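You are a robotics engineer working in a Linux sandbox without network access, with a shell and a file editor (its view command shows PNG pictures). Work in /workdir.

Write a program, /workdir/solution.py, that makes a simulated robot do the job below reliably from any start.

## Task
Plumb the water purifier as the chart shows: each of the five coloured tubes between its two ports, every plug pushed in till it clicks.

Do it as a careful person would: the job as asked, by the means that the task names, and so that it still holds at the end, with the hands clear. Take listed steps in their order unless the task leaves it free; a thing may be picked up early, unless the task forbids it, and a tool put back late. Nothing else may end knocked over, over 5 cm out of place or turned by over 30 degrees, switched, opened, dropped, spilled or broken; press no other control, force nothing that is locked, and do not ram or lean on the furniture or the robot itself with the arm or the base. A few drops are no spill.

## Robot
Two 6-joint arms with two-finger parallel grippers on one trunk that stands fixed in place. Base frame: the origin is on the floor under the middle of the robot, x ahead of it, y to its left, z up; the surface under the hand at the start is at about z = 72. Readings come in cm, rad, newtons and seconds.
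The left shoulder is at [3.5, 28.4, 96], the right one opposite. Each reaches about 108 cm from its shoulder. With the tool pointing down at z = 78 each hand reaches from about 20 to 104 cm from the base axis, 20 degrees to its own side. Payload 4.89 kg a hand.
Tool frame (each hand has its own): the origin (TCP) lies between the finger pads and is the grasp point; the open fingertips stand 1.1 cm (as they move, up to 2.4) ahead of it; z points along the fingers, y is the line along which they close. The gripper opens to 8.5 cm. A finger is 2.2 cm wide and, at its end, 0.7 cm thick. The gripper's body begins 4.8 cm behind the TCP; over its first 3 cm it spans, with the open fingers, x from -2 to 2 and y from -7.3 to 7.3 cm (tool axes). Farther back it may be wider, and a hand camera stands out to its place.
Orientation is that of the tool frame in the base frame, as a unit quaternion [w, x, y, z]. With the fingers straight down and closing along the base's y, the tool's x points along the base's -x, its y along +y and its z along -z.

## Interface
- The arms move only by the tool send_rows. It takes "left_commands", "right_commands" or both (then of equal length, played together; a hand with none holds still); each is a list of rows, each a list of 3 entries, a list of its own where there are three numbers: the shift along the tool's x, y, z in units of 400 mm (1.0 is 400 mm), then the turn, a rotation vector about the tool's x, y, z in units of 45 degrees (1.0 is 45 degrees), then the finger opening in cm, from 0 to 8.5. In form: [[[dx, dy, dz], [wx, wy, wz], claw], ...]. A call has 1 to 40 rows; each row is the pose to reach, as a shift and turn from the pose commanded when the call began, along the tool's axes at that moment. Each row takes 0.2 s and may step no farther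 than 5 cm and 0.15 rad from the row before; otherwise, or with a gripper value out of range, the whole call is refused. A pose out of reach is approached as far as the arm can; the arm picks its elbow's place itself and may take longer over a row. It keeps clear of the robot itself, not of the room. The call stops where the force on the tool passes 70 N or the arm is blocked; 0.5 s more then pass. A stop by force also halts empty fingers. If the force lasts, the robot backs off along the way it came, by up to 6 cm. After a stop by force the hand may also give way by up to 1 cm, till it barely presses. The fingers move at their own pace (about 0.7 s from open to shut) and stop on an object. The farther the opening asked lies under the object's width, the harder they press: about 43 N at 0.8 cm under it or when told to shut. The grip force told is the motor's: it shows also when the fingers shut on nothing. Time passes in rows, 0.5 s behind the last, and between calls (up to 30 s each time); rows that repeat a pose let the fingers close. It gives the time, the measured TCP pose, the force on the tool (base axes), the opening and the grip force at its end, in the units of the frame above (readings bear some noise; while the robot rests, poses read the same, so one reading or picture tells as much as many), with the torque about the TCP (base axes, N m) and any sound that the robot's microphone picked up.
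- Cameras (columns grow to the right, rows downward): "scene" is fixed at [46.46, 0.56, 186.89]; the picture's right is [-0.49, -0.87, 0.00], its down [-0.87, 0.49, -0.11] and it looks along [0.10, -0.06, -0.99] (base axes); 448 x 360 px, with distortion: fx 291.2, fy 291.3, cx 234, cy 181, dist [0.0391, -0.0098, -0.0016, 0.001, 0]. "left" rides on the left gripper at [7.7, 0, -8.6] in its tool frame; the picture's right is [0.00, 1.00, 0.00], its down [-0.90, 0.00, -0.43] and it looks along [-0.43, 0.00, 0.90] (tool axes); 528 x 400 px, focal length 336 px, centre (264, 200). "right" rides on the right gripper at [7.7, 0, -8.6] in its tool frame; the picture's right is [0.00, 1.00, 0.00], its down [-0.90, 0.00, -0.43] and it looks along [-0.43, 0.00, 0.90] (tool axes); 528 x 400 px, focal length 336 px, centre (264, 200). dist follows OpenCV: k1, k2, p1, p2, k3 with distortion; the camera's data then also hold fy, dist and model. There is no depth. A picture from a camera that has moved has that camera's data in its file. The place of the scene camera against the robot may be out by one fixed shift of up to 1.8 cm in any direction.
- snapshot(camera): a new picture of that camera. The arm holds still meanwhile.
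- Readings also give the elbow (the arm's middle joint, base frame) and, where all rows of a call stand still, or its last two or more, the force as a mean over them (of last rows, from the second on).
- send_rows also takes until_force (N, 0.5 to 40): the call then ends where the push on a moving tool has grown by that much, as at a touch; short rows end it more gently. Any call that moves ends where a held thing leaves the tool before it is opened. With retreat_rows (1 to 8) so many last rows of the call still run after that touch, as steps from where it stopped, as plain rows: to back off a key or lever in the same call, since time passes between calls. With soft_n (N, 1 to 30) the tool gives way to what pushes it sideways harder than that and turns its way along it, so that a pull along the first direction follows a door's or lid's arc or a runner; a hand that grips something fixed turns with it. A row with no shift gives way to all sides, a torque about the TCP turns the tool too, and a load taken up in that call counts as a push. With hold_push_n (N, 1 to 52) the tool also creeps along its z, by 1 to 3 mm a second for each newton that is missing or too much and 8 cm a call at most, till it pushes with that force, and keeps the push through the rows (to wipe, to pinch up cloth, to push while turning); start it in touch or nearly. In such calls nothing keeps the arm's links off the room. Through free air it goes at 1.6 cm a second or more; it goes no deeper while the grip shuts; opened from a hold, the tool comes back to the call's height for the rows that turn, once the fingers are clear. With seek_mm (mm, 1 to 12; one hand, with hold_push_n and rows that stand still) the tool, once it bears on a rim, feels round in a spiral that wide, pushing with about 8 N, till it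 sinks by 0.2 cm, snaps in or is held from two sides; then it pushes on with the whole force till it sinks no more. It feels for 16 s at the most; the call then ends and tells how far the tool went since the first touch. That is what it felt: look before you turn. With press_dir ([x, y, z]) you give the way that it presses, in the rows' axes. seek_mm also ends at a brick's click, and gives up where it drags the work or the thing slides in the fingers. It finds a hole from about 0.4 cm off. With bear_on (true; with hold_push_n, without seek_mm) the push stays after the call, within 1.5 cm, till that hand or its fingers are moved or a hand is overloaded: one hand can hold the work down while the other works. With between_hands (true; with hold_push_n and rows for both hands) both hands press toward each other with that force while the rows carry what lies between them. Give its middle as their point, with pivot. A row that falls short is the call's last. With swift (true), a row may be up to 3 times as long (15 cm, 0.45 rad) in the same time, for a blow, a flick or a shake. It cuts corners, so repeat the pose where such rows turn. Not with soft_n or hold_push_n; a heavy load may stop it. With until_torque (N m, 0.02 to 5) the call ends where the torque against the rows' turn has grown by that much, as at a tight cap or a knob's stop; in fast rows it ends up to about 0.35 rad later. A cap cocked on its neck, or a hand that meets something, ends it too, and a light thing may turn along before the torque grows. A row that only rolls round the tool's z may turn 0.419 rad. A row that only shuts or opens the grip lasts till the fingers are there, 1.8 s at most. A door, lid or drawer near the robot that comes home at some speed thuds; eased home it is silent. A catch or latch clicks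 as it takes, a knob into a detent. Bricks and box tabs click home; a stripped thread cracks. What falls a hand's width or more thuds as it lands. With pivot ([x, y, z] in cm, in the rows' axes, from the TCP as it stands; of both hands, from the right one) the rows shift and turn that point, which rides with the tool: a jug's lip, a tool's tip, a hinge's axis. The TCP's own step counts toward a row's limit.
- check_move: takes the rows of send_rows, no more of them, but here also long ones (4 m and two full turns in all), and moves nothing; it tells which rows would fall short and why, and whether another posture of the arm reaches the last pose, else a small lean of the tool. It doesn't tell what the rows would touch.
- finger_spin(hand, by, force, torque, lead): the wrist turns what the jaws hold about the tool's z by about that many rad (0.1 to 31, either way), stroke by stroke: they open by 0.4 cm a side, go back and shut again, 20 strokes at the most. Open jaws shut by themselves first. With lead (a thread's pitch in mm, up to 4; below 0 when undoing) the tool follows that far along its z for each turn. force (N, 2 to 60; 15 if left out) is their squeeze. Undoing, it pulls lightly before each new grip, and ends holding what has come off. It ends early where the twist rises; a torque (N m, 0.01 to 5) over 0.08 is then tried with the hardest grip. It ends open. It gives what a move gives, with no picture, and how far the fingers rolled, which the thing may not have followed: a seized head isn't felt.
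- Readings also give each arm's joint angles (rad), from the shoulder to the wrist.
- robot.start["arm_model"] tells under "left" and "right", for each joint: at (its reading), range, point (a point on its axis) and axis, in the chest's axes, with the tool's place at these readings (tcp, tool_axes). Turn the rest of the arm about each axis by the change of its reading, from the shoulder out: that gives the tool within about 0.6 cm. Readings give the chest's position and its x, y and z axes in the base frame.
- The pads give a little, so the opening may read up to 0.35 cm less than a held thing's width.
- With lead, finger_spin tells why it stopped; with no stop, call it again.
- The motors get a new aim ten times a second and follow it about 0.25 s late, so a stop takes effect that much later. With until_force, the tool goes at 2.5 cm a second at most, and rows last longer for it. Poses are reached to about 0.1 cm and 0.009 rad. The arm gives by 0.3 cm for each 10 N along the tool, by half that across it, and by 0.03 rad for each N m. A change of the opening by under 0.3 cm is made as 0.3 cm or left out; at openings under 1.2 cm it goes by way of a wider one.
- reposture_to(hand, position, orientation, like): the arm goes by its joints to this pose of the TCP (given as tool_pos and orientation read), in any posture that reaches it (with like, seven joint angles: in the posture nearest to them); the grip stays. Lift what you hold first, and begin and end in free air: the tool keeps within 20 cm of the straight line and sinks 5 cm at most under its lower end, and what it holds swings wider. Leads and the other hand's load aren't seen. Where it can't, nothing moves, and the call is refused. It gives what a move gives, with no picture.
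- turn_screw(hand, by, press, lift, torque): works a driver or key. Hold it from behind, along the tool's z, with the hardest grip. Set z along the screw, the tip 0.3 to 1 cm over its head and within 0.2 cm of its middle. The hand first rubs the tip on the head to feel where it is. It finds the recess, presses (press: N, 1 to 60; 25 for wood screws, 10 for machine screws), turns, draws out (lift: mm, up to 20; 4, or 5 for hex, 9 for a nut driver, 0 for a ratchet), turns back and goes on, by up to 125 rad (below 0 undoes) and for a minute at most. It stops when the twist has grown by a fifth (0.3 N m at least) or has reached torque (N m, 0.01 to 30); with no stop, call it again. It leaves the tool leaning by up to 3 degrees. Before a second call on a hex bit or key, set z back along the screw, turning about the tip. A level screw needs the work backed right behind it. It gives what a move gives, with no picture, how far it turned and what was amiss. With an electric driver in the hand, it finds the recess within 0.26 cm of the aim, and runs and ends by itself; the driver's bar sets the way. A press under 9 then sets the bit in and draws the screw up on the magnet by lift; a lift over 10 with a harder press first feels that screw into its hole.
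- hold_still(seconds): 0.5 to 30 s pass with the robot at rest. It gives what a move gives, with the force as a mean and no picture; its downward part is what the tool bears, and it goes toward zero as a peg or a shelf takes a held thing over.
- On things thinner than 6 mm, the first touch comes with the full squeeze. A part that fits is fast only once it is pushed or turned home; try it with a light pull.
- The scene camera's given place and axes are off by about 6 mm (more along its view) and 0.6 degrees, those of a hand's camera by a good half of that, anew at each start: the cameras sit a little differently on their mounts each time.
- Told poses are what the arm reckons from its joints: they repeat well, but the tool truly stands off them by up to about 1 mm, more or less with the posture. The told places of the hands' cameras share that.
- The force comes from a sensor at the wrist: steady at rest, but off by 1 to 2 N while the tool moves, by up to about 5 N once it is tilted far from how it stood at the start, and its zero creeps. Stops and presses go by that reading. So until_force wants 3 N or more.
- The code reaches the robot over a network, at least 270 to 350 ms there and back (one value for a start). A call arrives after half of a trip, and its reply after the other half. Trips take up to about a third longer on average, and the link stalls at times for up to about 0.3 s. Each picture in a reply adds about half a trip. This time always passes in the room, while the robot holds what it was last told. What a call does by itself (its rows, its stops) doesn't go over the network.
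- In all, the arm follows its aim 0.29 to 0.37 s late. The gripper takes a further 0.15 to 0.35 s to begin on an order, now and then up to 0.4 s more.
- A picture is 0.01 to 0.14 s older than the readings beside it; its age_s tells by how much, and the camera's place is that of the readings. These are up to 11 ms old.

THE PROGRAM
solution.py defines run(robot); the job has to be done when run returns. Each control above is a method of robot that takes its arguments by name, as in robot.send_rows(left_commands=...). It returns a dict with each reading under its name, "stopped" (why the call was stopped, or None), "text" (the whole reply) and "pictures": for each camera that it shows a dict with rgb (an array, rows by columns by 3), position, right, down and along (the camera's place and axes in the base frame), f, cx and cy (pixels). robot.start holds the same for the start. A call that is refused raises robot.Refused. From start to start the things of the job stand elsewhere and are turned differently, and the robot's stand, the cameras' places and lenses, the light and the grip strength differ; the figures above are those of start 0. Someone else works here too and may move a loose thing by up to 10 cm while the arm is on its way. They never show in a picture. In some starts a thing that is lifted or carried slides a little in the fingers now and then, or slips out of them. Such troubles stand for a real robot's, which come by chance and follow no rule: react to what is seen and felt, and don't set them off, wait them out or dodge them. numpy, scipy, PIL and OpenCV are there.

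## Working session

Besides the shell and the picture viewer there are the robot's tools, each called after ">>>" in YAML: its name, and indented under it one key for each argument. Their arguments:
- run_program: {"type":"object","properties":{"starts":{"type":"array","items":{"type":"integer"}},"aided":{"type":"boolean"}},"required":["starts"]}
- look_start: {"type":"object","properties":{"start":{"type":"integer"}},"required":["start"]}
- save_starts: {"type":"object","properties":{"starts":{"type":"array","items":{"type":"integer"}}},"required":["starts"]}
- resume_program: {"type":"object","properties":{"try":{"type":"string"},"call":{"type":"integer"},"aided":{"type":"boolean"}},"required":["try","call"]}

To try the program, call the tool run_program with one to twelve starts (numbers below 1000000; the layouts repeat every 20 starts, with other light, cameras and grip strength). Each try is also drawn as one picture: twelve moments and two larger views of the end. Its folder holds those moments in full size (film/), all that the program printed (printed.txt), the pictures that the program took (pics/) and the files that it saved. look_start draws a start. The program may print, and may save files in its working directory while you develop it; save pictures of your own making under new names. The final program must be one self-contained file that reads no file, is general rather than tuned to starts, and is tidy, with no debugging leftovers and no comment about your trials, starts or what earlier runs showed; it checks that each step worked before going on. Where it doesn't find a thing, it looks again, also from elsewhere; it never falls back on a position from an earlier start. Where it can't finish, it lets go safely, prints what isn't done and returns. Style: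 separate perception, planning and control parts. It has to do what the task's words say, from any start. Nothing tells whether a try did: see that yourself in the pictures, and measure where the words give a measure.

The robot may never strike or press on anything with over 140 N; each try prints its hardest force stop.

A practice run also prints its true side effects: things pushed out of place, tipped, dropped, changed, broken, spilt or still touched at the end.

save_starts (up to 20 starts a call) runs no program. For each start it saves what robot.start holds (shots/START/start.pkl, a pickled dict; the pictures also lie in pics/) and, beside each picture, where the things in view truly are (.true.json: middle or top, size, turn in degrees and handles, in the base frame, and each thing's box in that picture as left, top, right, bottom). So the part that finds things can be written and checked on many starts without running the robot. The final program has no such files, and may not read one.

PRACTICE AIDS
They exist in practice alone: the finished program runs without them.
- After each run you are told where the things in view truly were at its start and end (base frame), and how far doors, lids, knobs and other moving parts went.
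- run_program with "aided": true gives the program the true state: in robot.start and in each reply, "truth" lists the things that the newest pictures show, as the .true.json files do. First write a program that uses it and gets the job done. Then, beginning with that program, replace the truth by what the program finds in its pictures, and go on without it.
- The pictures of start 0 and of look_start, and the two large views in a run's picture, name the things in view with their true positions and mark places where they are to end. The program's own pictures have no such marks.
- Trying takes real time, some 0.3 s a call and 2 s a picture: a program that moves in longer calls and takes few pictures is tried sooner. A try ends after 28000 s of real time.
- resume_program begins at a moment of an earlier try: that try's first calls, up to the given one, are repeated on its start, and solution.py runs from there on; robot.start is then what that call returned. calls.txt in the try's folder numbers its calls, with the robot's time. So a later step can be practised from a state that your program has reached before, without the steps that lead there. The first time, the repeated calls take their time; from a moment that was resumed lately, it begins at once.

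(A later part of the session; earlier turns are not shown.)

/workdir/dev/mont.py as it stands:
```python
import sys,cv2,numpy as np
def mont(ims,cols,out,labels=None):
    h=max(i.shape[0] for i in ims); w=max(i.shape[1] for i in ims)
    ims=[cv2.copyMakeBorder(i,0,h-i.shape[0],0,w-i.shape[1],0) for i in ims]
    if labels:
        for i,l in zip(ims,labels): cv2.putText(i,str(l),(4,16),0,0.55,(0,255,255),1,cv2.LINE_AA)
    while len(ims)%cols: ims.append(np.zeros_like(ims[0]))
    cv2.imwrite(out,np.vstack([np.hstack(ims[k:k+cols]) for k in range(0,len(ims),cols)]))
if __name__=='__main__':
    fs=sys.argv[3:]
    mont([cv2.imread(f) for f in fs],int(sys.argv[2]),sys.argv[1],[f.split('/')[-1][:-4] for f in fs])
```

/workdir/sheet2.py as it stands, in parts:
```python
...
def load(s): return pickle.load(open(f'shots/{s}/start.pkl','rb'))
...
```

View /workdir/v/m.png

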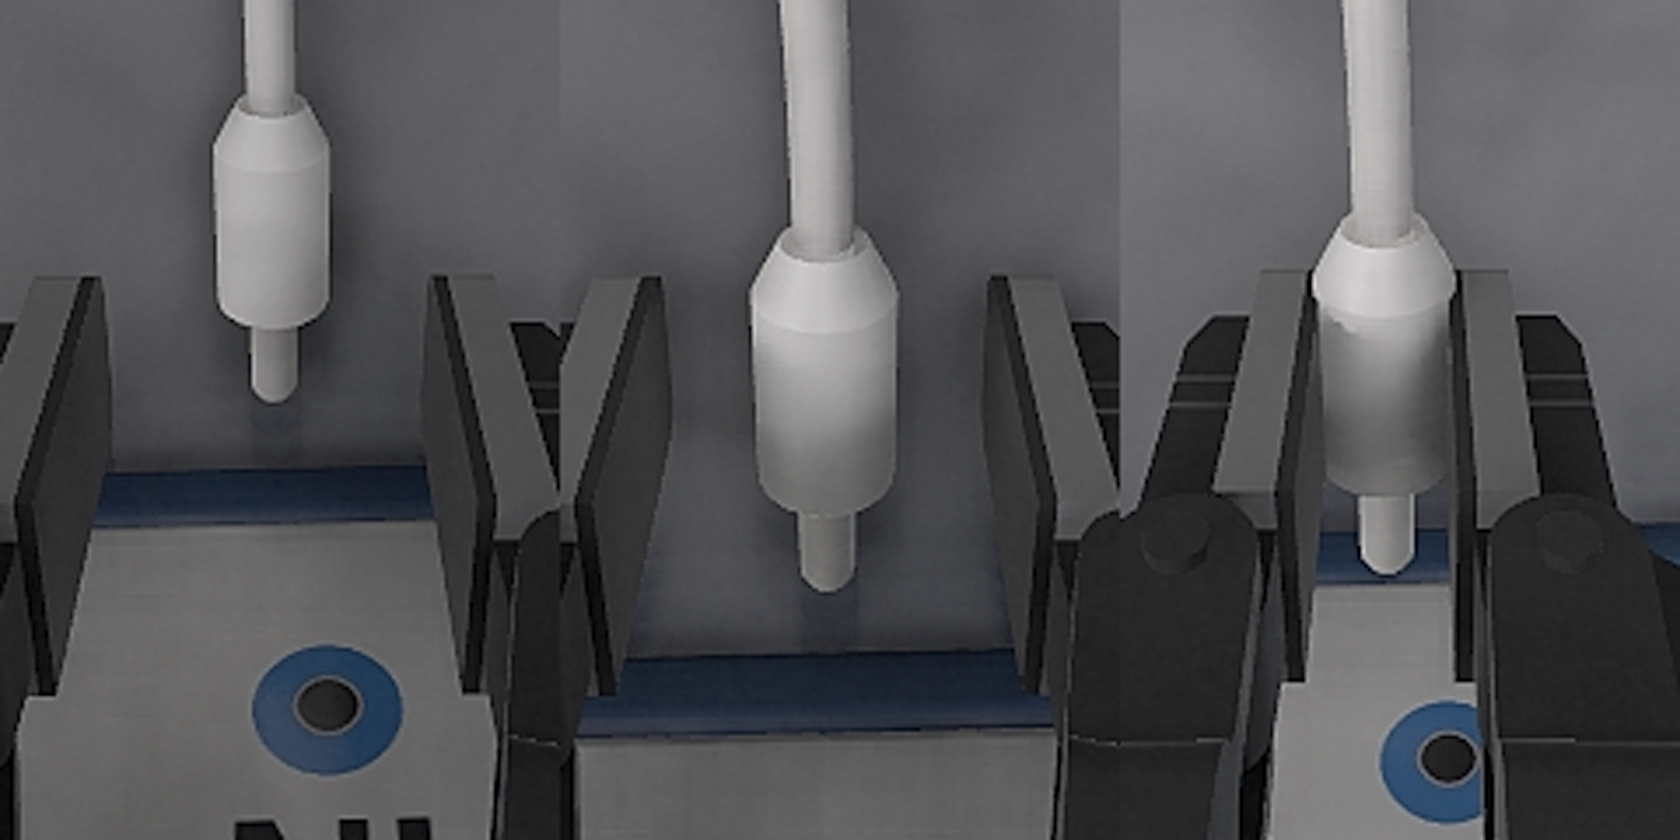

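```bash
cd /workdir; cat > dev/base.py <<'E'
import pickle, time
import numpy as np, cv2
from scipy.spatial.transform import Rotation as Rot

DOWN = np.array([[-1., 0, 0], [0, 1, 0], [0, 0, -1]])
def Rz(a): return Rot.from_rotvec([0, 0, a]).as_matrix()
def Ry(a): return Rot.from_rotvec([0, a, 0]).as_matrix()
def tool(yaw=0., tilt=0.): return Rz(yaw) @ Ry(-tilt) @ DOWN

class Arm:
    def __init__(s, robot, side):
        s.robot, s.side = robot, side
        s.take(robot.start); s.claw = 8.5; s.cp, s.cR = s.p, s.R; s.verbose = True
    def take(s, r):
        s.r = r
        s.p = np.array(r[s.side + '_tool_pos'], float)
        w, x, y, z = r[s.side + '_orientation']
        s.R = Rot.from_quat([x, y, z, w]).as_matrix()
        s.F = np.array(r[s.side + '_wrist_force']); s.w = r[s.side + '_grip_width']
        return r
    def rows(s, p, R, claw, step=4.0, astep=0.13):
        d = s.cR.T @ (np.array(p) - s.cp)
        w = Rot.from_matrix(s.cR.T @ R).as_rotvec()
        n = int(max(1, np.ceil(np.linalg.norm(d) / step), np.ceil(np.linalg.norm(w) / astep)))
        return [[list(d * k / n / 40), list(w * k / n / (np.pi / 4)), claw] for k in range(1, n + 1)]
    def send(s, rows, **kw):
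        r = s.take(s.robot.send_rows(**{s.side + '_commands': rows}, **kw))
        s.cp = s.cp + s.cR @ np.array(rows[-1][0]) * 40
        s.cR = s.cR @ Rot.from_rotvec(np.array(rows[-1][1]) * np.pi / 4).as_matrix()
        extra = {k: v for k, v in r.items() if not any(t in k for t in ('left_', 'right_', 'chest', 'truth', 'text', 'pictures', 'time_s', 'stopped', 'joints allow'))}
        if s.verbose or extra or r['stopped']: print(s.side[0], r['time_s'], s.p, 'd', s.p - s.cp, 'rot', 100 * Rot.from_matrix(s.R @ s.cR.T).as_rotvec(), 'F', s.F, r[s.side + '_moment'], 'w', s.w, r['stopped'] or '', extra or '')
        if r['stopped'] or 'hold_push_n' in kw: s.cp, s.cR = s.p, s.R
        return r
    def move(s, p=None, R=None, claw=None, step=4.0, settle=1, **kw):
        if claw is not None: s.claw = claw
        rows = s.rows(s.cp if p is None else p, s.cR if R is None else R, s.claw, step)
        return s.send(rows + rows[-1:] * settle, **kw)
    def grip(s, claw):
        s.claw = claw
        return s.send([[[0, 0, 0], [0, 0, 0], claw]])
    def snap(s, name, cam=None):
        cam = cam or s.side
        r = s.robot.snapshot(camera=cam); r['pose'] = (s.p, s.R)
        pickle.dump(r, open(name + '.pkl', 'wb'))
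        return r['pictures'][cam]
E
cat > dev/e3.py <<'E'
def run(robot):
    np.set_printoptions(precision=2, suppress=True)
    L, R = Arm(robot, 'left'), Arm(robot, 'right')
    a = np.radians(-2)
    u = np.array([np.cos(a), np.sin(a), 0])
    g = np.array([70.4, -35.7, 74.5]) - 0.6 * u
    R.verbose = False
    R.move(g + [0, 0, 10], tool(a, 0), 3.5); R.move(g); R.grip(0)
    R.move(R.cp + [-2, 0, 4])
    port = np.array([74.50, -30.13, 76.42])
    home = port + [-2.85, 0, 1.77]
    R.move(home + [-2, 0, 0], tool()); R.snap('b0')
    R.verbose = True
    for off in ([0, .45, 0], [0, .3, 0], [0, -.3, 0], [0, 0, .3], [0, 0, -.3], [0, .15, 0], [0, 0, .15]):
        print('off', off)
        R.verbose = False; R.move(home + off + [-.5, 0, 0], tool()); R.verbose = True
        R.move(home + off + [1.0, 0, 0], step=0.15, until_force=4)
        R.verbose = False; R.move(R.cp + [-1.5, 0, 0])
    R.move(home + [-.3, 0, 0], tool()); R.verbose = True; R.snap('b1')
    for k in range(11):
        R.move(home + [0.2 + .2 * k, 0, 0], settle=2)
        if R.F[0] < -50: break
    R.snap('b2')
    R.move(R.p + [-0.0, 0, 0]); R.grip(3.0); R.snap('b3'); R.move(R.cp + [-1, 0, 6]); R.snap('b4')
E
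cat dev/base.py dev/e3.py > solution.py
```

```text
(no output)
```

>>> run_program:
  starts: [0]

```text
start 0: the program ran to its end; ended at 75 s after 46 calls; force stops 0; side effects: none; picture: runs/005_start0/film.png
truly, at the start (base frame, cm): red tube middle [56.4, 10.2, 72.6]; red plug middle [65.4, 18.6, 72.7], turned -69.0 degrees; red plug middle [67.5, 11.7, 72.8], turned -55.0 degrees; yellow tube middle [50.1, -22.0, 72.4]; yellow plug middle [59.6, -14.0, 72.7], turned -74.0 degrees; yellow plug middle [62.4, -24.0, 72.7], turned -74.0 degrees; green tube middle [53.3, 31.8, 72.4]; green plug middle [65.3, 34.9, 72.7], turned -100.0 degrees; green plug middle [63.5, 24.7, 72.7], turned -100.0 degrees; white tube middle [59.3, -31.0, 72.4]; white plug middle [70.8, -25.3, 72.7], turned -92.0 degrees; white plug middle [70.4, -35.7, 72.7], turned -92.0 degrees; blue tube middle [58.4, 0.7, 72.6]; blue plug middle [70.0, 2.9, 72.7], turned -105.0 degrees; blue plug middle [68.9, -6.0, 72.7], turned -100.0 degrees
truly, at the end (base frame, cm): red tube middle [56.4, 10.2, 72.6]; red plug middle [65.4, 18.6, 72.7], turned -69.0 degrees; red plug middle [67.5, 11.7, 72.8], turned -55.0 degrees; yellow tube middle [50.1, -21.9, 72.4]; yellow plug middle [59.6, -14.0, 72.7], turned -74.0 degrees; yellow plug middle [62.4, -23.7, 72.8], turned -74.0 degrees; green tube middle [53.3, 31.8, 72.4]; green plug middle [65.3, 34.9, 72.7], turned -100.0 degrees; green plug middle [63.5, 24.7, 72.7], turned -100.0 degrees; white tube middle [61.3, -30.3, 72.4]; white plug middle [71.4, -24.5, 72.8], turned -92.0 degrees; white plug middle [72.9, -30.7, 73.3], turned -74.0 degrees; blue tube middle [58.4, 0.7, 72.6]; blue plug middle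 [70.0, 2.9, 72.7], turned -105.0 degrees; blue plug middle [68.9, -6.0, 72.7], turned -100.0 degrees
 0.3, 0]
r 18.9 [ 72.67 -29.8   78.25] d [0.02 0.03 0.06] rot [-0.2 -0.2 -0.4] F [-0.2 -3.2 -0.4] [0.0, -0.14, -0.03] w 1.47  
off [0, -0.3, 0]
r 24.9 [ 72.65 -30.35  78.25] d [0.   0.08 0.06] rot [ 0.  -0.2 -0.2] F [-0.7 -0.5  0. ] [0.05, -0.09, 0.0] w 1.47  
off [0, 0, 0.3]
r 30.8 [ 72.67 -30.06  78.51] d [0.02 0.07 0.02] rot [ 0.  -0.2 -0.2] F [-0.7 -0.1 -0.1] [-0.01, -0.09, 0.02] w 1.47  
off [0, 0, -0.3]
r 36.9 [ 72.65 -30.02  77.91] d [0.   0.11 0.02] rot [-0.  -0.2  0. ] F [-0.6 -0.3 -0.5] [0.02, -0.07, 0.01] w 1.47  
off [0, 0.15, 0]
r 42.9 [ 72.65 -29.9   78.16] d [ 0.    0.08 -0.03] rot [ 0.  -0.2 -0.2] F [-0.8  0.2 -0.2] [-0.05, -0.12, 0.02] w 1.47  
off [0, 0, 0.15]
r 48.9 [ 72.65 -30.03  78.31] d [ 0.    0.1  -0.03] rot [ 0.  -0.2 -0.2] F [-0.6 -0.1 -0.3] [0.01, -0.08, 0.01] w 1.47  
r 53.6 [ 71.86 -30.03  78.26] d [0.01 0.1  0.07] rot [ 0.  -0.2 -0.2] F [-0.4 -0.4 -0.4] [0.04, -0.05, 0.02] w 1.47  
r 55.2 [ 72.06 -30.06  78.24] d [0.01 0.07 0.05] rot [ 0.  -0.2 -0.2] F [-0.6 -0.5  0.1] [0.05, -0.09, 0.02] w 1.47  
r 56.8 [ 72.2  -30.03  78.23] d [-0.05  0.1   0.04] rot [ 0.  -0.2 -0.2] F [-0.4 -0.1  0.1] [-0.02, -0.07, 0.02] w 1.47  
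r 58.4 [ 72.42 -30.04  78.24] d [-0.03  0.09  0.05] rot [ 0.  -0.2 -0.2] F [-0.7  0.  -0.3] [-0.01, -0.1, 0.02] w 1.47  
r 59.9 [ 72.65 -30.04  78.23] d [0.   0.09 0.04] rot [ 0.  -0.2 -0.2] F [-0.9  0.  -0.2] [-0.02, -0.13, 0.01] w 1.47  
r 61.4 [ 72.82 -29.99  78.24] d [-0.03  0.14  0.05] rot [ 0.  -0.2 -0.2] F [-0.5 -0.3 -0.1] [0.04, -0.08, 0.0] w 1.47  
r 63.0 [ 73.04 -30.02  78.23] d [-0.01  0.11  0.04] rot [ 0.  -0.2 -0.2] F [-0.1 -0.6  0. ] [0.06, -0.01, 0.02] w 1.47  
r 64.5 [ 73.12 -30.03  78.23] d [-0.13  0.1   0.04] rot [ 0.2 -0.4  0.2] F [-6.3 -1.1  1.1] [0.05, -0.22, 0.1] w 1.47  
r 66.0 [ 73.13 -30.03  78.23] d [-0.32  0.1   0.04] rot [ 0.2 -0.6  0.6] F [-13.1  -2.3   2.9] [0.06, -0.34, 0.19] w 1.47  
r 67.6 [ 73.13 -30.03  78.22] d [-0.52  0.1   0.03] rot [ 0.2 -0.8  0.6] F [-18.5  -4.1   3.5] [0.12, -0.48, 0.26] w 1.47  
r 69.1 [ 73.14 -30.03  78.22] d [-0.71  0.1   0.03] rot [ 0.4 -0.8  1. ] F [-26.2  -4.8   4.6] [0.32, -0.63, 0.35] w 1.47  
r 71.0 [ 73.1  -29.91  78.22] d [-0.04  0.12  0.  ] rot [-0.  -0.2  0. ] F [-2.1 -1.  -0.3] [0.09, -0.11, 0.02] w 1.47  
r 72.5 [ 73.12 -29.91  78.25] d [-0.02  0.12  0.03] rot [-0.  -0.2  0. ] F [-0.5 -0.7 -0.1] [0.09, -0.08, 0.0] w 3.01  
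r 74.6 [ 72.13 -29.96  84.28] d [-0.01  0.07  0.06] rot [-0.  -0.2  0. ] F [ 0.1 -0.4 -0.1] [0.07, 0.0, -0.01] w 3.04
```

```bash
cd /workdir; head -4 runs/005_start0/printed.txt | cut -c1-250; python3 dev/mont.py v/m.png 3 $(ls runs/005_start0/pics/*.png | grep -v 000_) runs/005_start0/film/09*
```

```text
off [0, 0.45, 0]
r 12.8 [ 71.92 -29.79  78.19] d [-0.73 -0.11  0.  ] rot [-0.2 -0.2 -0.2] F [-0.2 -1.6 -0.6] [-0.01, 0.01, -0.03] w 1.47 stopped in row 8 (right hand): the force on the tool changed by as much as was asked; the commanded pose now lies on the row's lin
off [0, 0.3, 0]
r 18.9 [ 72.67 -29.8   78.25] d [0.02 0.03 0.06] rot [-0.2 -0.2 -0.4] F [-0.2 -3.2 -0.4] [0.0, -0.14, -0.03] w 1.47  
```

View /workdir/v/m.png

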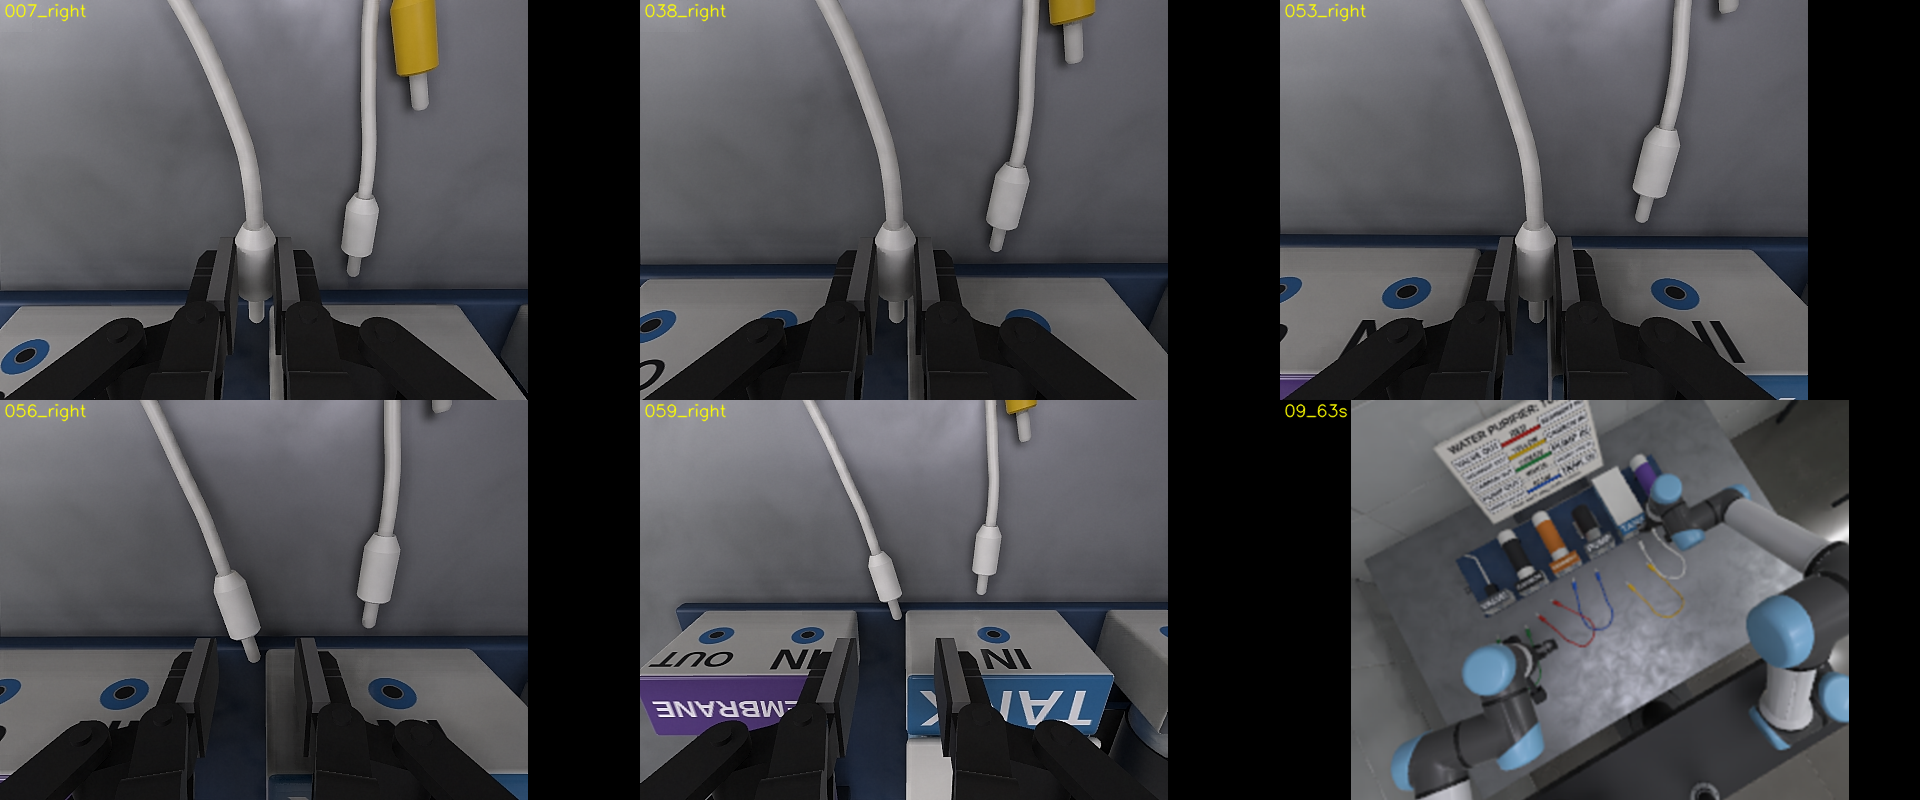

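```bash
cd /workdir; sed -i 's/-30.13, 76.42/-35.08, 76.42/; s/- 0.6 \* u/- 0.9 * u/; s/\[-2.85, 0, 1.77\]/[-3.15, 0, 1.77]/; s/range(11)/range(14)/' dev/e3.py;  sed -i "s/r\['stopped'\] or '', extra/(r['stopped'] or '')[:70], extra/" dev/base.py; cat dev/base.py dev/e3.py > solution.py
```

```text
(no output)
```

>>> run_program:
  starts: [0]

```text
start 0: the program ran to its end; ended at 75 s after 49 calls; force stops 0; side effects: none; picture: runs/006_start0/film.png
truly, at the start (base frame, cm): red tube middle [56.4, 10.2, 72.6]; red plug middle [65.4, 18.6, 72.7], turned -69.0 degrees; red plug middle [67.5, 11.7, 72.8], turned -55.0 degrees; yellow tube middle [50.1, -22.0, 72.4]; yellow plug middle [59.6, -14.0, 72.7], turned -74.0 degrees; yellow plug middle [62.4, -24.0, 72.7], turned -74.0 degrees; green tube middle [53.3, 31.8, 72.4]; green plug middle [65.3, 34.9, 72.7], turned -100.0 degrees; green plug middle [63.5, 24.7, 72.7], turned -100.0 degrees; white tube middle [59.3, -31.0, 72.4]; white plug middle [70.8, -25.3, 72.7], turned -92.0 degrees; white plug middle [70.4, -35.7, 72.7], turned -92.0 degrees; blue tube middle [58.4, 0.7, 72.6]; blue plug middle [70.0, 2.9, 72.7], turned -105.0 degrees; blue plug middle [68.9, -6.0, 72.7], turned -100.0 degrees
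truly, at the end (base frame, cm): red tube middle [56.4, 10.2, 72.6]; red plug middle [65.4, 18.6, 72.7], turned -69.0 degrees; red plug middle [67.5, 11.7, 72.8], turned -55.0 degrees; yellow tube middle [50.1, -22.0, 72.4]; yellow plug middle [59.6, -14.0, 72.7], turned -74.0 degrees; yellow plug middle [62.4, -24.0, 72.7], turned -74.0 degrees; green tube middle [53.3, 31.8, 72.4]; green plug middle [65.3, 34.9, 72.7], turned -100.0 degrees; green plug middle [63.5, 24.7, 72.7], turned -100.0 degrees; white tube middle [61.7, -31.8, 73.6]; white plug middle [71.5, -24.6, 72.8], turned -86.0 degrees; white plug middle [73.8, -35.2, 76.5], turned -90.0 degrees; blue tube middle [58.4, 0.7, 72.6]; blue plug middle [70.0, 2.9, 72.7], turned -105.0 degrees; blue plug middle [68.9, -6.0, 72.7], turned -100.0 degrees
 0]
r 37.9 [ 71.48 -34.92  78.2 ] d [-0.87  0.01  0.01] rot [-0.6  0.2  0.2] F [-0.5 -0.4 -0.1] [0.02, -0.03, 0.02] w 1.47 stopped in row 8 (right hand): the force on the tool changed by as muc 
off [0, 0, 0.15]
r 43.3 [ 71.77 -35.08  78.25] d [-0.58  0.   -0.09] rot [ 0.2 -0.2 -0.6] F [ 0.6  0.1 -0.8] [-0.04, -0.06, 0.01] w 1.47 stopped in row 9 (right hand): the force on the tool changed by as muc 
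r 48.1 [ 71.47 -35.    78.27] d [-0.08  0.08  0.08] rot [ 0.2 -0.2  0.2] F [-0.5 -0.2  0. ] [0.02, -0.07, 0.01] w 1.47  
r 49.6 [ 71.65 -35.07  78.25] d [-0.1   0.01  0.06] rot [ 0. -0. -0.] F [-3.  -1.7  0.4] [-0.02, -0.08, -0.03] w 1.47  
r 51.2 [ 71.75 -35.09  78.27] d [-0.2  -0.01  0.08] rot [ 0.   0.2 -0. ] F [-4.5 -1.6  0.9] [0.01, -0.06, -0.03] w 1.47  
r 52.7 [ 71.9  -35.11  78.26] d [-0.25 -0.03  0.07] rot [ 0.   0.4 -0. ] F [-7.4 -1.7  1.3] [0.05, -0.06, -0.02] w 1.47  
r 54.3 [ 72.19 -35.11  78.27] d [-0.16 -0.03  0.08] rot [ 0.   0.2 -0. ] F [-4.6 -1.4  0. ] [0.01, 0.03, -0.02] w 1.47  
r 55.9 [ 72.28 -35.1   78.26] d [-0.27 -0.02  0.07] rot [ 0.   0.6 -0.2] F [-9.1 -2.9  1.2] [0.04, 0.01, -0.06] w 1.47  
r 57.4 [ 72.34 -35.11  78.28] d [-0.41 -0.03  0.09] rot [ 0.   0.6 -0. ] F [-11.6  -1.8   1.6] [0.02, 0.09, -0.02] w 1.47  
r 58.9 [ 72.45 -35.09  78.28] d [-0.5  -0.01  0.09] rot [ 0.   1.  -0.2] F [-14.8  -2.7   3.3] [-0.03, 0.1, -0.05] w 1.47  
r 60.4 [ 72.7  -35.1   78.28] d [-0.45 -0.02  0.09] rot [ 0.   0.8 -0. ] F [-14.2  -2.5   3. ] [-0.03, 0.02, -0.05] w 1.47  
r 61.9 [ 72.88 -35.09  78.28] d [-0.47 -0.01  0.09] rot [ 0.   0.8 -0. ] F [-15.2  -2.5   3.2] [-0.04, 0.01, -0.03] w 1.47  {'heard': 'snap'}
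r 63.5 [ 72.89 -35.09  78.28] d [-0.66 -0.01  0.09] rot [-0.2  1.  -0. ] F [-21.1  -3.9   4.1] [-0.05, -0.04, -0.04] w 1.47  
r 65.0 [ 72.92 -35.09  78.26] d [-0.83 -0.01  0.07] rot [-0.2  2.  -0. ] F [-27.1  -3.7   5. ] [-0.1, 0.21, -0.02] w 1.47  
r 66.5 [ 72.94 -35.1   78.23] d [-1.01 -0.02  0.04] rot [-0.2  2.2 -0. ] F [-29.2  -2.6   6.1] [-0.09, 0.34, 0.0] w 1.47  
r 68.1 [ 73.09 -35.09  78.21] d [-1.06 -0.01  0.02] rot [-0.2  0.8 -0. ] F [-29.7  -3.8   4.4] [-0.1, 0.59, -0.04] w 1.47  
r 70.0 [ 73.1 -35.1  78.2] d [ 0.01 -0.01 -0.01] rot [ 0.  -0.2 -0. ] F [ 2.5 -1.9 -2.5] [0.01, -0.08, -0.02] w 1.47  
r 71.9 [ 73.1 -35.1  78.2] d [ 0.01 -0.01 -0.01] rot [ 0.  -0.2 -0. ] F [-0.6 -0.3  0.1] [0.05, -0.09, 0.01] w 3.01  
r 74.0 [ 72.04 -34.99  84.33] d [-0.05  0.1   0.12] rot [ 0.  -0.4 -0. ] F [-0.1 -0.1 -0.1] [0.03, -0.03, 0.0] w 3.01
```

```bash
cd /workdir; d=$(ls -d runs/* | tail -1); head -12 $d/printed.txt | cut -c1-250; python3 dev/mont.py v/m.png 3 $(ls $d/pics/*.png | grep -v 000_)
```

```text
off [0, 0.45, 0]
r 12.1 [ 71.37 -34.64  78.17] d [-0.98 -0.01 -0.02] rot [ 0.  -0.2 -0.2] F [-1.2 -0.3  0. ] [0.04, -0.11, 0.01] w 1.47 stopped in row 6 (right hand): the force on the tool changed by as muc 
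off [0, 0.3, 0]
r 17.0 [ 71.4  -34.86  78.24] d [-0.95 -0.08  0.05] rot [-0.  -0.2 -0.2] F [-1.1 -0.7 -0.3] [0.01, -0.06, -0.01] w 1.47 stopped in row 7 (right hand): the force on the tool changed by as muc 
off [0, -0.3, 0]
r 22.3 [ 71.53 -35.25  78.21] d [-0.82  0.13  0.02] rot [0.2 0.  0.2] F [-0.7  0.2  0.2] [0.0, -0.07, 0.0] w 1.47 stopped in row 8 (right hand): the force on the tool changed by as muc 
off [0, 0, 0.3]
r 27.6 [ 71.78 -35.13  78.3 ] d [-0.57 -0.05 -0.19] rot [0.2 0.2 0.2] F [ 3.   0.2 -3.1] [0.01, 0.0, 0.01] w 1.47 stopped in row 9 (right hand): the force on the tool changed by as muc 
off [0, 0, -0.3]
r 32.6 [ 71.44 -35.14  78.05] d [-0.91 -0.06  0.16] rot [0.2 0.  0.2] F [-0.6 -0.1 -0.1] [0.0, -0.09, 0.0] w 1.47 stopped in row 7 (right hand): the force on the tool changed by as muc 
off [0, 0.15, 0]
r 37.9 [ 71.48 -34.92  78.2 ] d [-0.87  0.01  0.01] rot [-0.6  0.2  0.2] F [-0.5 -0.4 -0.1] [0.02, -0.03, 0.02] w 1.47 stopped in row 8 (right hand): the force on the tool changed by as muc 
```

View /workdir/v/m.png

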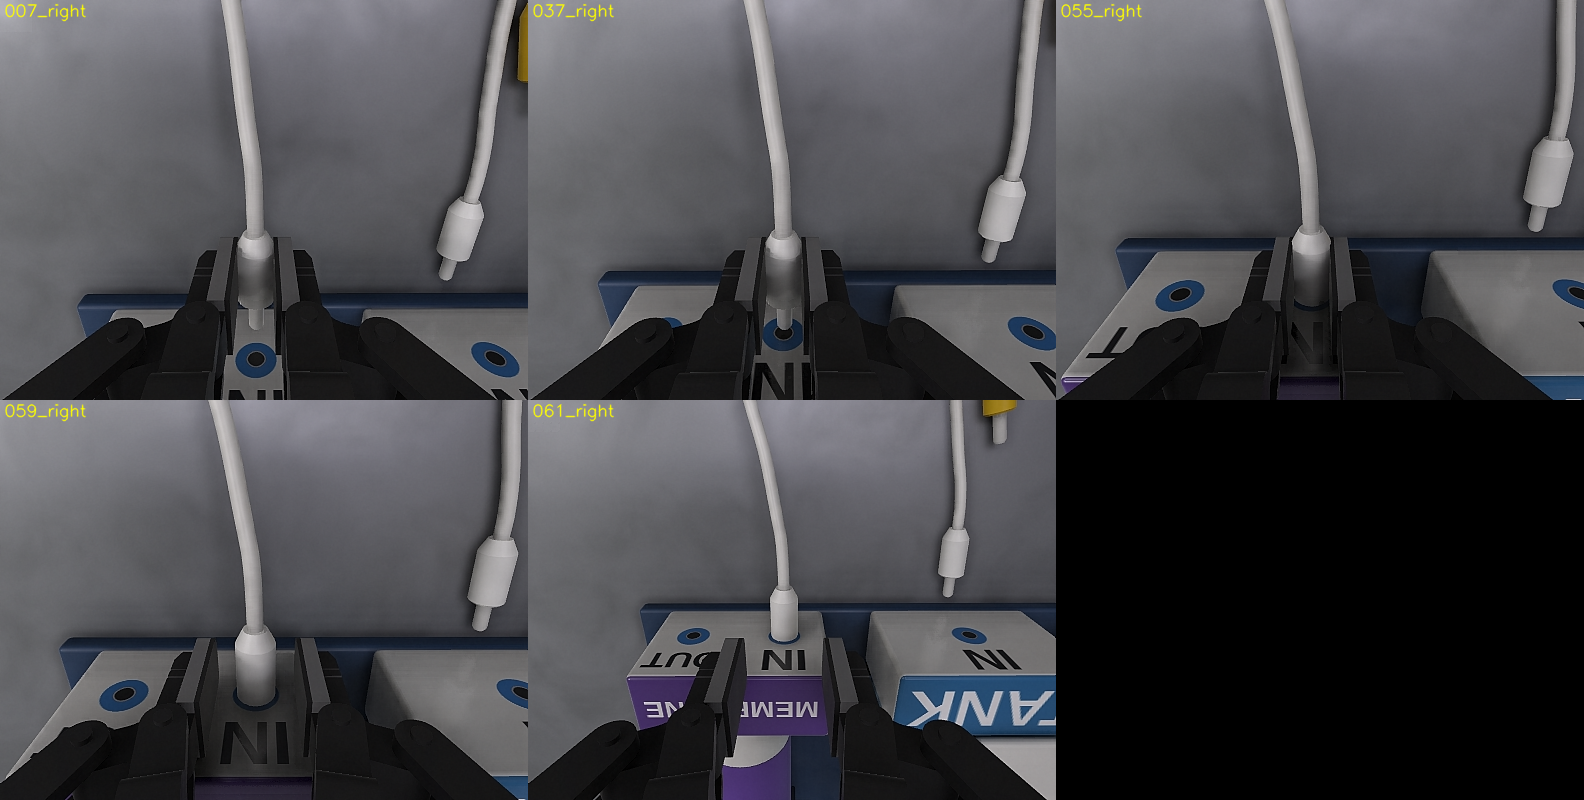

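```bash
cd /workdir; mkdir -p src; cat > src/00_head.py <<'E'
"""Plumb the water purifier: five coloured tubes, each between the two ports that the chart names.

Lengths are in cm, angles in rad, forces in N; places are in the robot's base frame.
"""
from dataclasses import dataclass, field, replace

import cv2
import numpy as np
from scipy import ndimage
from scipy.optimize import least_squares
from scipy.spatial.transform import Rotation

# ======================================================================================
# The job and the shapes of its parts
# ======================================================================================

CHART = {
    "red": ("VALVE OUT", "SEDIMENT IN"),
    "yellow": ("SEDIMENT OUT", "CARBON IN"),
    "green": ("CARBON OUT", "PUMP IN"),
    "white": ("PUMP OUT", "MEMBRANE IN"),
    "blue": ("MEMBRANE OUT", "TANK IN"),
}
# How far each port lies to the left of the purifier's middle, along its row of modules.
PORTS = {
    "VALVE OUT": 33.0, "CARBON IN": 22.4, "CARBON OUT": 17.2, "SEDIMENT IN": 9.2,
    "SEDIMENT OUT": 4.0, "PUMP IN": -4.0, "PUMP OUT": -9.2, "TANK IN": -19.8,
    "MEMBRANE IN": -30.4, "MEMBRANE OUT": -35.6,
}
COUNTER_Z = 72.0        # roughly; the ports' height gives it exactly
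PORT_HEIGHT = 4.45      # above the counter
RING_RADIUS, HOLE_RADIUS = 0.85, 0.36

# A plug, along its axis from its middle: a cone, the body, then the stem that enters the port.
PLUG_BACK, BODY_BACK, BODY_FRONT, PLUG_TIP = -2.25, -1.45, 0.75, 2.25
BODY_RADIUS, CONE_RADIUS, STEM_RADIUS, TUBE_RADIUS = 0.75, 0.45, 0.3, 0.32

# The gripper, in its tool frame.
FINGER_TIP, FINGER_HALF_WIDTH, FINGER_THICKNESS = 2.4, 1.1, 0.7
SIDES = {"left": 1.0, "right": -1.0}
UP = np.array([0.0, 0.0, 1.0])


def unit(v):
    return v / np.linalg.norm(v, axis=-1, keepdims=True)


def heading(yaw, pitch=0.0):
    return np.array([np.cos(yaw) * np.cos(pitch), np.sin(yaw) * np.cos(pitch), np.sin(pitch)])


def wrap(angle):
    return (angle + np.pi) % (2 * np.pi) - np.pi


@dataclass(frozen=True)
class Pose:
    """A tool pose. The fingers point down, leaning by `tilt` toward `yaw`; the camera is behind."""
    at: np.ndarray
    yaw: float = 0.0
    tilt: float = 0.0

    @property
    def axes(self):
        return Rotation.from_euler("ZY", [self.yaw, np.pi - self.tilt]).as_matrix()

    def shifted(self, by):
        return replace(self, at=self.at + by)

    def toward(self, other, share):
        return Pose(self.at + share * (other.at - self.at), self.yaw + share * (other.yaw - self.yaw),
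                    self.tilt + share * (other.tilt - self.tilt))


@dataclass
class Purifier:
    """The purifier's frame: origin on the counter under the middle of the ports, x into them."""
    origin: np.ndarray
    yaw: float

    @property
    def axes(self):
        return Rotation.from_euler("Z", self.yaw).as_matrix()

    def to_base(self, local):
        return self.origin + np.asarray(local) @ self.axes.T

    def to_local(self, points):
        return (np.asarray(points) - self.origin) @ self.axes

    def port(self, name):
        return self.to_base([0.0, PORTS[name], PORT_HEIGHT])


@dataclass
class Plug:
    colour: str
    at: np.ndarray
    yaw: float
    pitch: float = 0.0
    score: float = 0.0

    @property
    def axis(self):
        return heading(self.yaw, self.pitch)

    def point(self, along):
        return self.at + along * self.axis


E
cat > src/10_view.py <<'E'
# ======================================================================================
# Perception
# ======================================================================================

class View:
    """A hand camera's picture, with the camera's place corrected for the error of its mount."""

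    def __init__(self, side, picture, mount_error=np.zeros(6)):
        self.side = side
        self.rgb = white_balanced(picture["rgb"])
        self.focal = picture["f"]
        self.centre = np.array([picture["cx"], picture["cy"]]) - 0.5
        self.told_at = np.array(picture["position"], float)
        self.told_axes = np.array([picture["right"], picture["down"], picture["along"]], float).T
        self.correct(mount_error)

    def correct(self, mount_error):
        self.at = self.told_at + self.told_axes @ mount_error[:3]
        self.axes = self.told_axes @ Rotation.from_rotvec(mount_error[3:]).as_matrix()

    def project(self, points):
        local = (points - self.at) @ self.axes
        return self.centre + self.focal * local[..., :2] / np.maximum(local[..., 2:], 0.1)

    def ray(self, pixels):
        flat = (np.asarray(pixels, float) - self.centre) / self.focal
        return flat @ self.axes[:, :2].T + self.axes[:, 2]

    def on_plane(self, pixels, point, normal):
        rays = self.ray(pixels)
        return self.at + rays * ((point - self.at) @ normal / (rays @ normal))[..., None]

    def shows(self, points, margin=0):
        pixels = self.project(points)
        return np.all((pixels >= margin) & (pixels <= np.array(self.rgb.shape[1::-1]) - 1 - margin), axis=-1)

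    def sample(self, image, points):
        return sample_pixels(image, self.project(points))


def sample_pixels(image, pixels):
    return cv2.remap(image, pixels.astype(np.float32), None, cv2.INTER_LINEAR, borderMode=cv2.BORDER_REPLICATE)


def white_balanced(rgb):
    """Scale the picture so that the steel and the walls, which fill most of it, are a grey of 0.4."""
    image = rgb.astype(np.float32) + 1
    pixels = cv2.blur(image, (5, 5))[::4, ::4].reshape(-1, 3)
    level = pixels.mean(axis=1, keepdims=True)
    grey = (np.ptp(pixels, axis=1) < 0.3 * level[:, 0]) & (level[:, 0] > 0.4 * np.percentile(level, 80))
    if grey.sum() < 50:
        grey[:] = True
    return image * (0.4 / (np.median((pixels / level)[grey], axis=0) * np.median(level[grey]))).astype(np.float32)


def blueness(rgb):
    return (rgb[..., 2] - rgb[..., 0]) / (rgb.mean(axis=-1) + 0.05)


def ring_candidates(view):
    """Where blue blobs of a port's size would lie if they were ports."""
    mask = blueness(cv2.GaussianBlur(view.rgb, (0, 0), 0.8)) > 0.3
    _, _, stats, centres = cv2.connectedComponentsWithStats(ndimage.binary_fill_holes(mask).astype(np.uint8))
    places = view.on_plane(centres[1:], (COUNTER_Z + PORT_HEIGHT) * UP, UP)
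    depths = (places - view.at) @ view.axes[:, 2]
    widths = stats[1:, cv2.CC_STAT_WIDTH] * depths / view.focal
    heights = stats[1:, cv2.CC_STAT_HEIGHT] * depths / view.focal
    return places[(widths > 1.1) & (widths < 2.6) & (heights > 0.4) & (heights < 2.2)]


def find_purifier(views):
    """Fit the row of ports to the blue rings in the views; None unless one fit stands out."""
    rings = np.vstack([ring_candidates(view) for view in views])[:, :2]
    offsets = np.array(list(PORTS.values()))
    fits = []
    for yaw in np.radians(np.arange(-15, 15.1, 1.0)):
        row = offsets[:, None] * heading(yaw + np.pi / 2)[:2]
        for middle in (rings[:, None] - row).reshape(-1, 2):
            gaps = np.linalg.norm(middle + row[:, None] - rings, axis=2).min(axis=1)
            fits.append((np.sum(np.clip(1 - (gaps / 1.5) ** 2, 0, 1)), yaw, middle))
    if not fits:
        return None
    score, yaw, middle = max(fits, key=lambda fit: fit[0])
    rival = max([fit[0] for fit in fits if np.linalg.norm(fit[2] - middle) > 4], default=0)
    if score < 5.5 or score - rival < 1:
        return None
    return Purifier(np.array([*middle, COUNTER_Z]), yaw)


def find_port(view, purifier, name, search=1.2):
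    """The pixel at the middle of a port's ring, if it shows within `search` of where it should."""
    step, reach = 0.05, 1.1
    port = purifier.port(name)
    if not view.shows(port, margin=18):
        return None
    ticks = np.arange(-round((reach + search) / step), round((reach + search) / step) + 1) * step
    across, upward = np.meshgrid(ticks, ticks)
    face = port + across[..., None] * purifier.axes[:, 1] + upward[..., None] * UP
    patch = cv2.GaussianBlur(view.sample(view.rgb, face), (0, 0), 1.0)
    inner = slice(round(search / step), -round(search / step))
    radius = np.hypot(across, upward)[inner, inner]
    ring = cv2.GaussianBlur(((radius > HOLE_RADIUS) & (radius < RING_RADIUS)).astype(np.float32), (0, 0), 2.0)
    match = cv2.matchTemplate(patch[..., 2] - patch[..., 0], ring, cv2.TM_CCOEFF_NORMED)
    row, col = np.unravel_index(np.argmax(match), match.shape)
    if match[row, col] < 0.8 or min(row, col) == 0 or max(row, col) == len(match) - 1:
        return None
    across = (col + peak_offset(match[row, col - 1:col + 2])) * step - search
    upward = (row + peak_offset(match[row - 1:row + 2, col])) * step - search
    return view.project(port + across * purifier.axes[:, 1] + upward * UP)


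def peak_offset(three):
    return 0.5 * (three[0] - three[2]) / min(three[0] - 2 * three[1] + three[2], -1e-9)


def calibrate(views, rough):
    """Solve for the purifier's place and both cameras' mount errors from the ports in many views."""
    sightings = []
    for view in views:
        found = {name: find_port(view, rough, name) for name in PORTS}
        found = {name: pixel for name, pixel in found.items() if pixel is not None}
        if found:
            sightings.append((view, np.array([[0, PORTS[name], PORT_HEIGHT] for name in found]),
                              np.array(list(found.values()))))
    if any(sum(view.side == side for view, _, _ in sightings) < 4 for side in SIDES):
        return None

    def unpack(x):
        return Purifier(x[:3], x[3]), dict(zip(SIDES, x[4:].reshape(2, 6)))

    def misfit(x):
        purifier, mounts = unpack(x)
        errors = [x[4:] / np.tile([0.6, 0.6, 0.6, 0.012, 0.012, 0.012], 2)]
        for view, ports, pixels in sightings:
            view.correct(mounts[view.side])
            errors.append((view.project(purifier.to_base(ports)) - pixels).ravel())
        return np.concatenate(errors)

    fit = least_squares(misfit, np.r_[rough.origin, rough.yaw, np.zeros(12)], loss="soft_l1", x_scale="jac")
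    return unpack(fit.x) if np.median(np.abs(misfit(fit.x))) < 1.5 else None


E
cat > dev/t_ports.py <<'E'
import pickle,glob
exec(open('src/00_head.py').read()+open('src/10_view.py').read())
np.set_printoptions(precision=3,suppress=True,linewidth=160)
vs=[View(s,pickle.load(open(f'runs/004_start0/{s}{k}.pkl','rb'))['pictures'][s]) for s in SIDES for k in range(10)]
p=find_purifier([vs[9],vs[19],vs[0],vs[10]]); print(p)
print([sum(find_port(v,p,n) is not None for n in PORTS) for v in vs])
print(calibrate(vs,p))
for s in range(20):
    d=pickle.load(open(f'shots/{s}/start.pkl','rb'))
    print(s,find_purifier([View(k,d['pictures'][k]) for k in SIDES]))
print(Pose(0,0.3,0.2).axes)
E
python3 dev/t_ports.py
```

```text
Purifier(origin=array([74.388, -4.927, 72.   ]), yaw=np.float64(0.0))
[4, 3, 3, 3, 3, 4, 6, 6, 5, 7, 5, 4, 3, 4, 4, 5, 5, 7, 5, 7]
(Purifier(origin=array([74.483, -4.668, 71.962]), yaw=np.float64(-4.00333895620229e-05)), {'left': array([ 0.032, -0.061, -0.382,  0.003,  0.001,  0.006]), 'right': array([ 0.281,  0.068, -0.047, -0.   ,  0.   ,  0.003])})
0 Purifier(origin=array([74.576, -4.628, 72.   ]), yaw=np.float64(0.0))
1 Purifier(origin=array([89.123,  5.004, 72.   ]), yaw=np.float64(-0.017453292519943295))
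2 Purifier(origin=array([79.465, -9.489, 72.   ]), yaw=np.float64(0.017453292519943295))
3 Purifier(origin=array([84.615,  5.449, 72.   ]), yaw=np.float64(0.0))
4 Purifier(origin=array([74.15 , -4.897, 72.   ]), yaw=np.float64(0.017453292519943295))
5 Purifier(origin=array([79.528,  5.199, 72.   ]), yaw=np.float64(0.017453292519943295))
6 Purifier(origin=array([79.347, -4.832, 72.   ]), yaw=np.float64(0.017453292519943295))
7 Purifier(origin=array([79.511, -5.093, 72.   ]), yaw=np.float64(0.0))
8 Purifier(origin=array([89.399,  4.917, 72.   ]), yaw=np.float64(-0.017453292519943295))
9 None
10 Purifier(origin=array([89.833, 10.273, 72.   ]), yaw=np.float64(0.0))
11 None
12 Purifier(origin=array([84.358,  0.189, 72.   ]), yaw=np.float64(0.017453292519943295))
13 Purifier(origin=array([89.524, -4.421, 72.   ]), yaw=np.float64(0.0))
14 Purifier(origin=array([89.263, -0.161, 72.   ]), yaw=np.float64(0.017453292519943295))
15 None
16 Purifier(origin=array([84.131, -4.668, 72.   ]), yaw=np.float64(0.017453292519943295))
17 Purifier(origin=array([79.309,  0.447, 72.   ]), yaw=np.float64(0.017453292519943295))
18 None
19 Purifier(origin=array([89.015, -4.966, 72.   ]), yaw=np.float64(0.0))
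[[-0.936 -0.296  0.19 ]
 [-0.29   0.955  0.059]
 [-0.199  0.    -0.98 ]]
```

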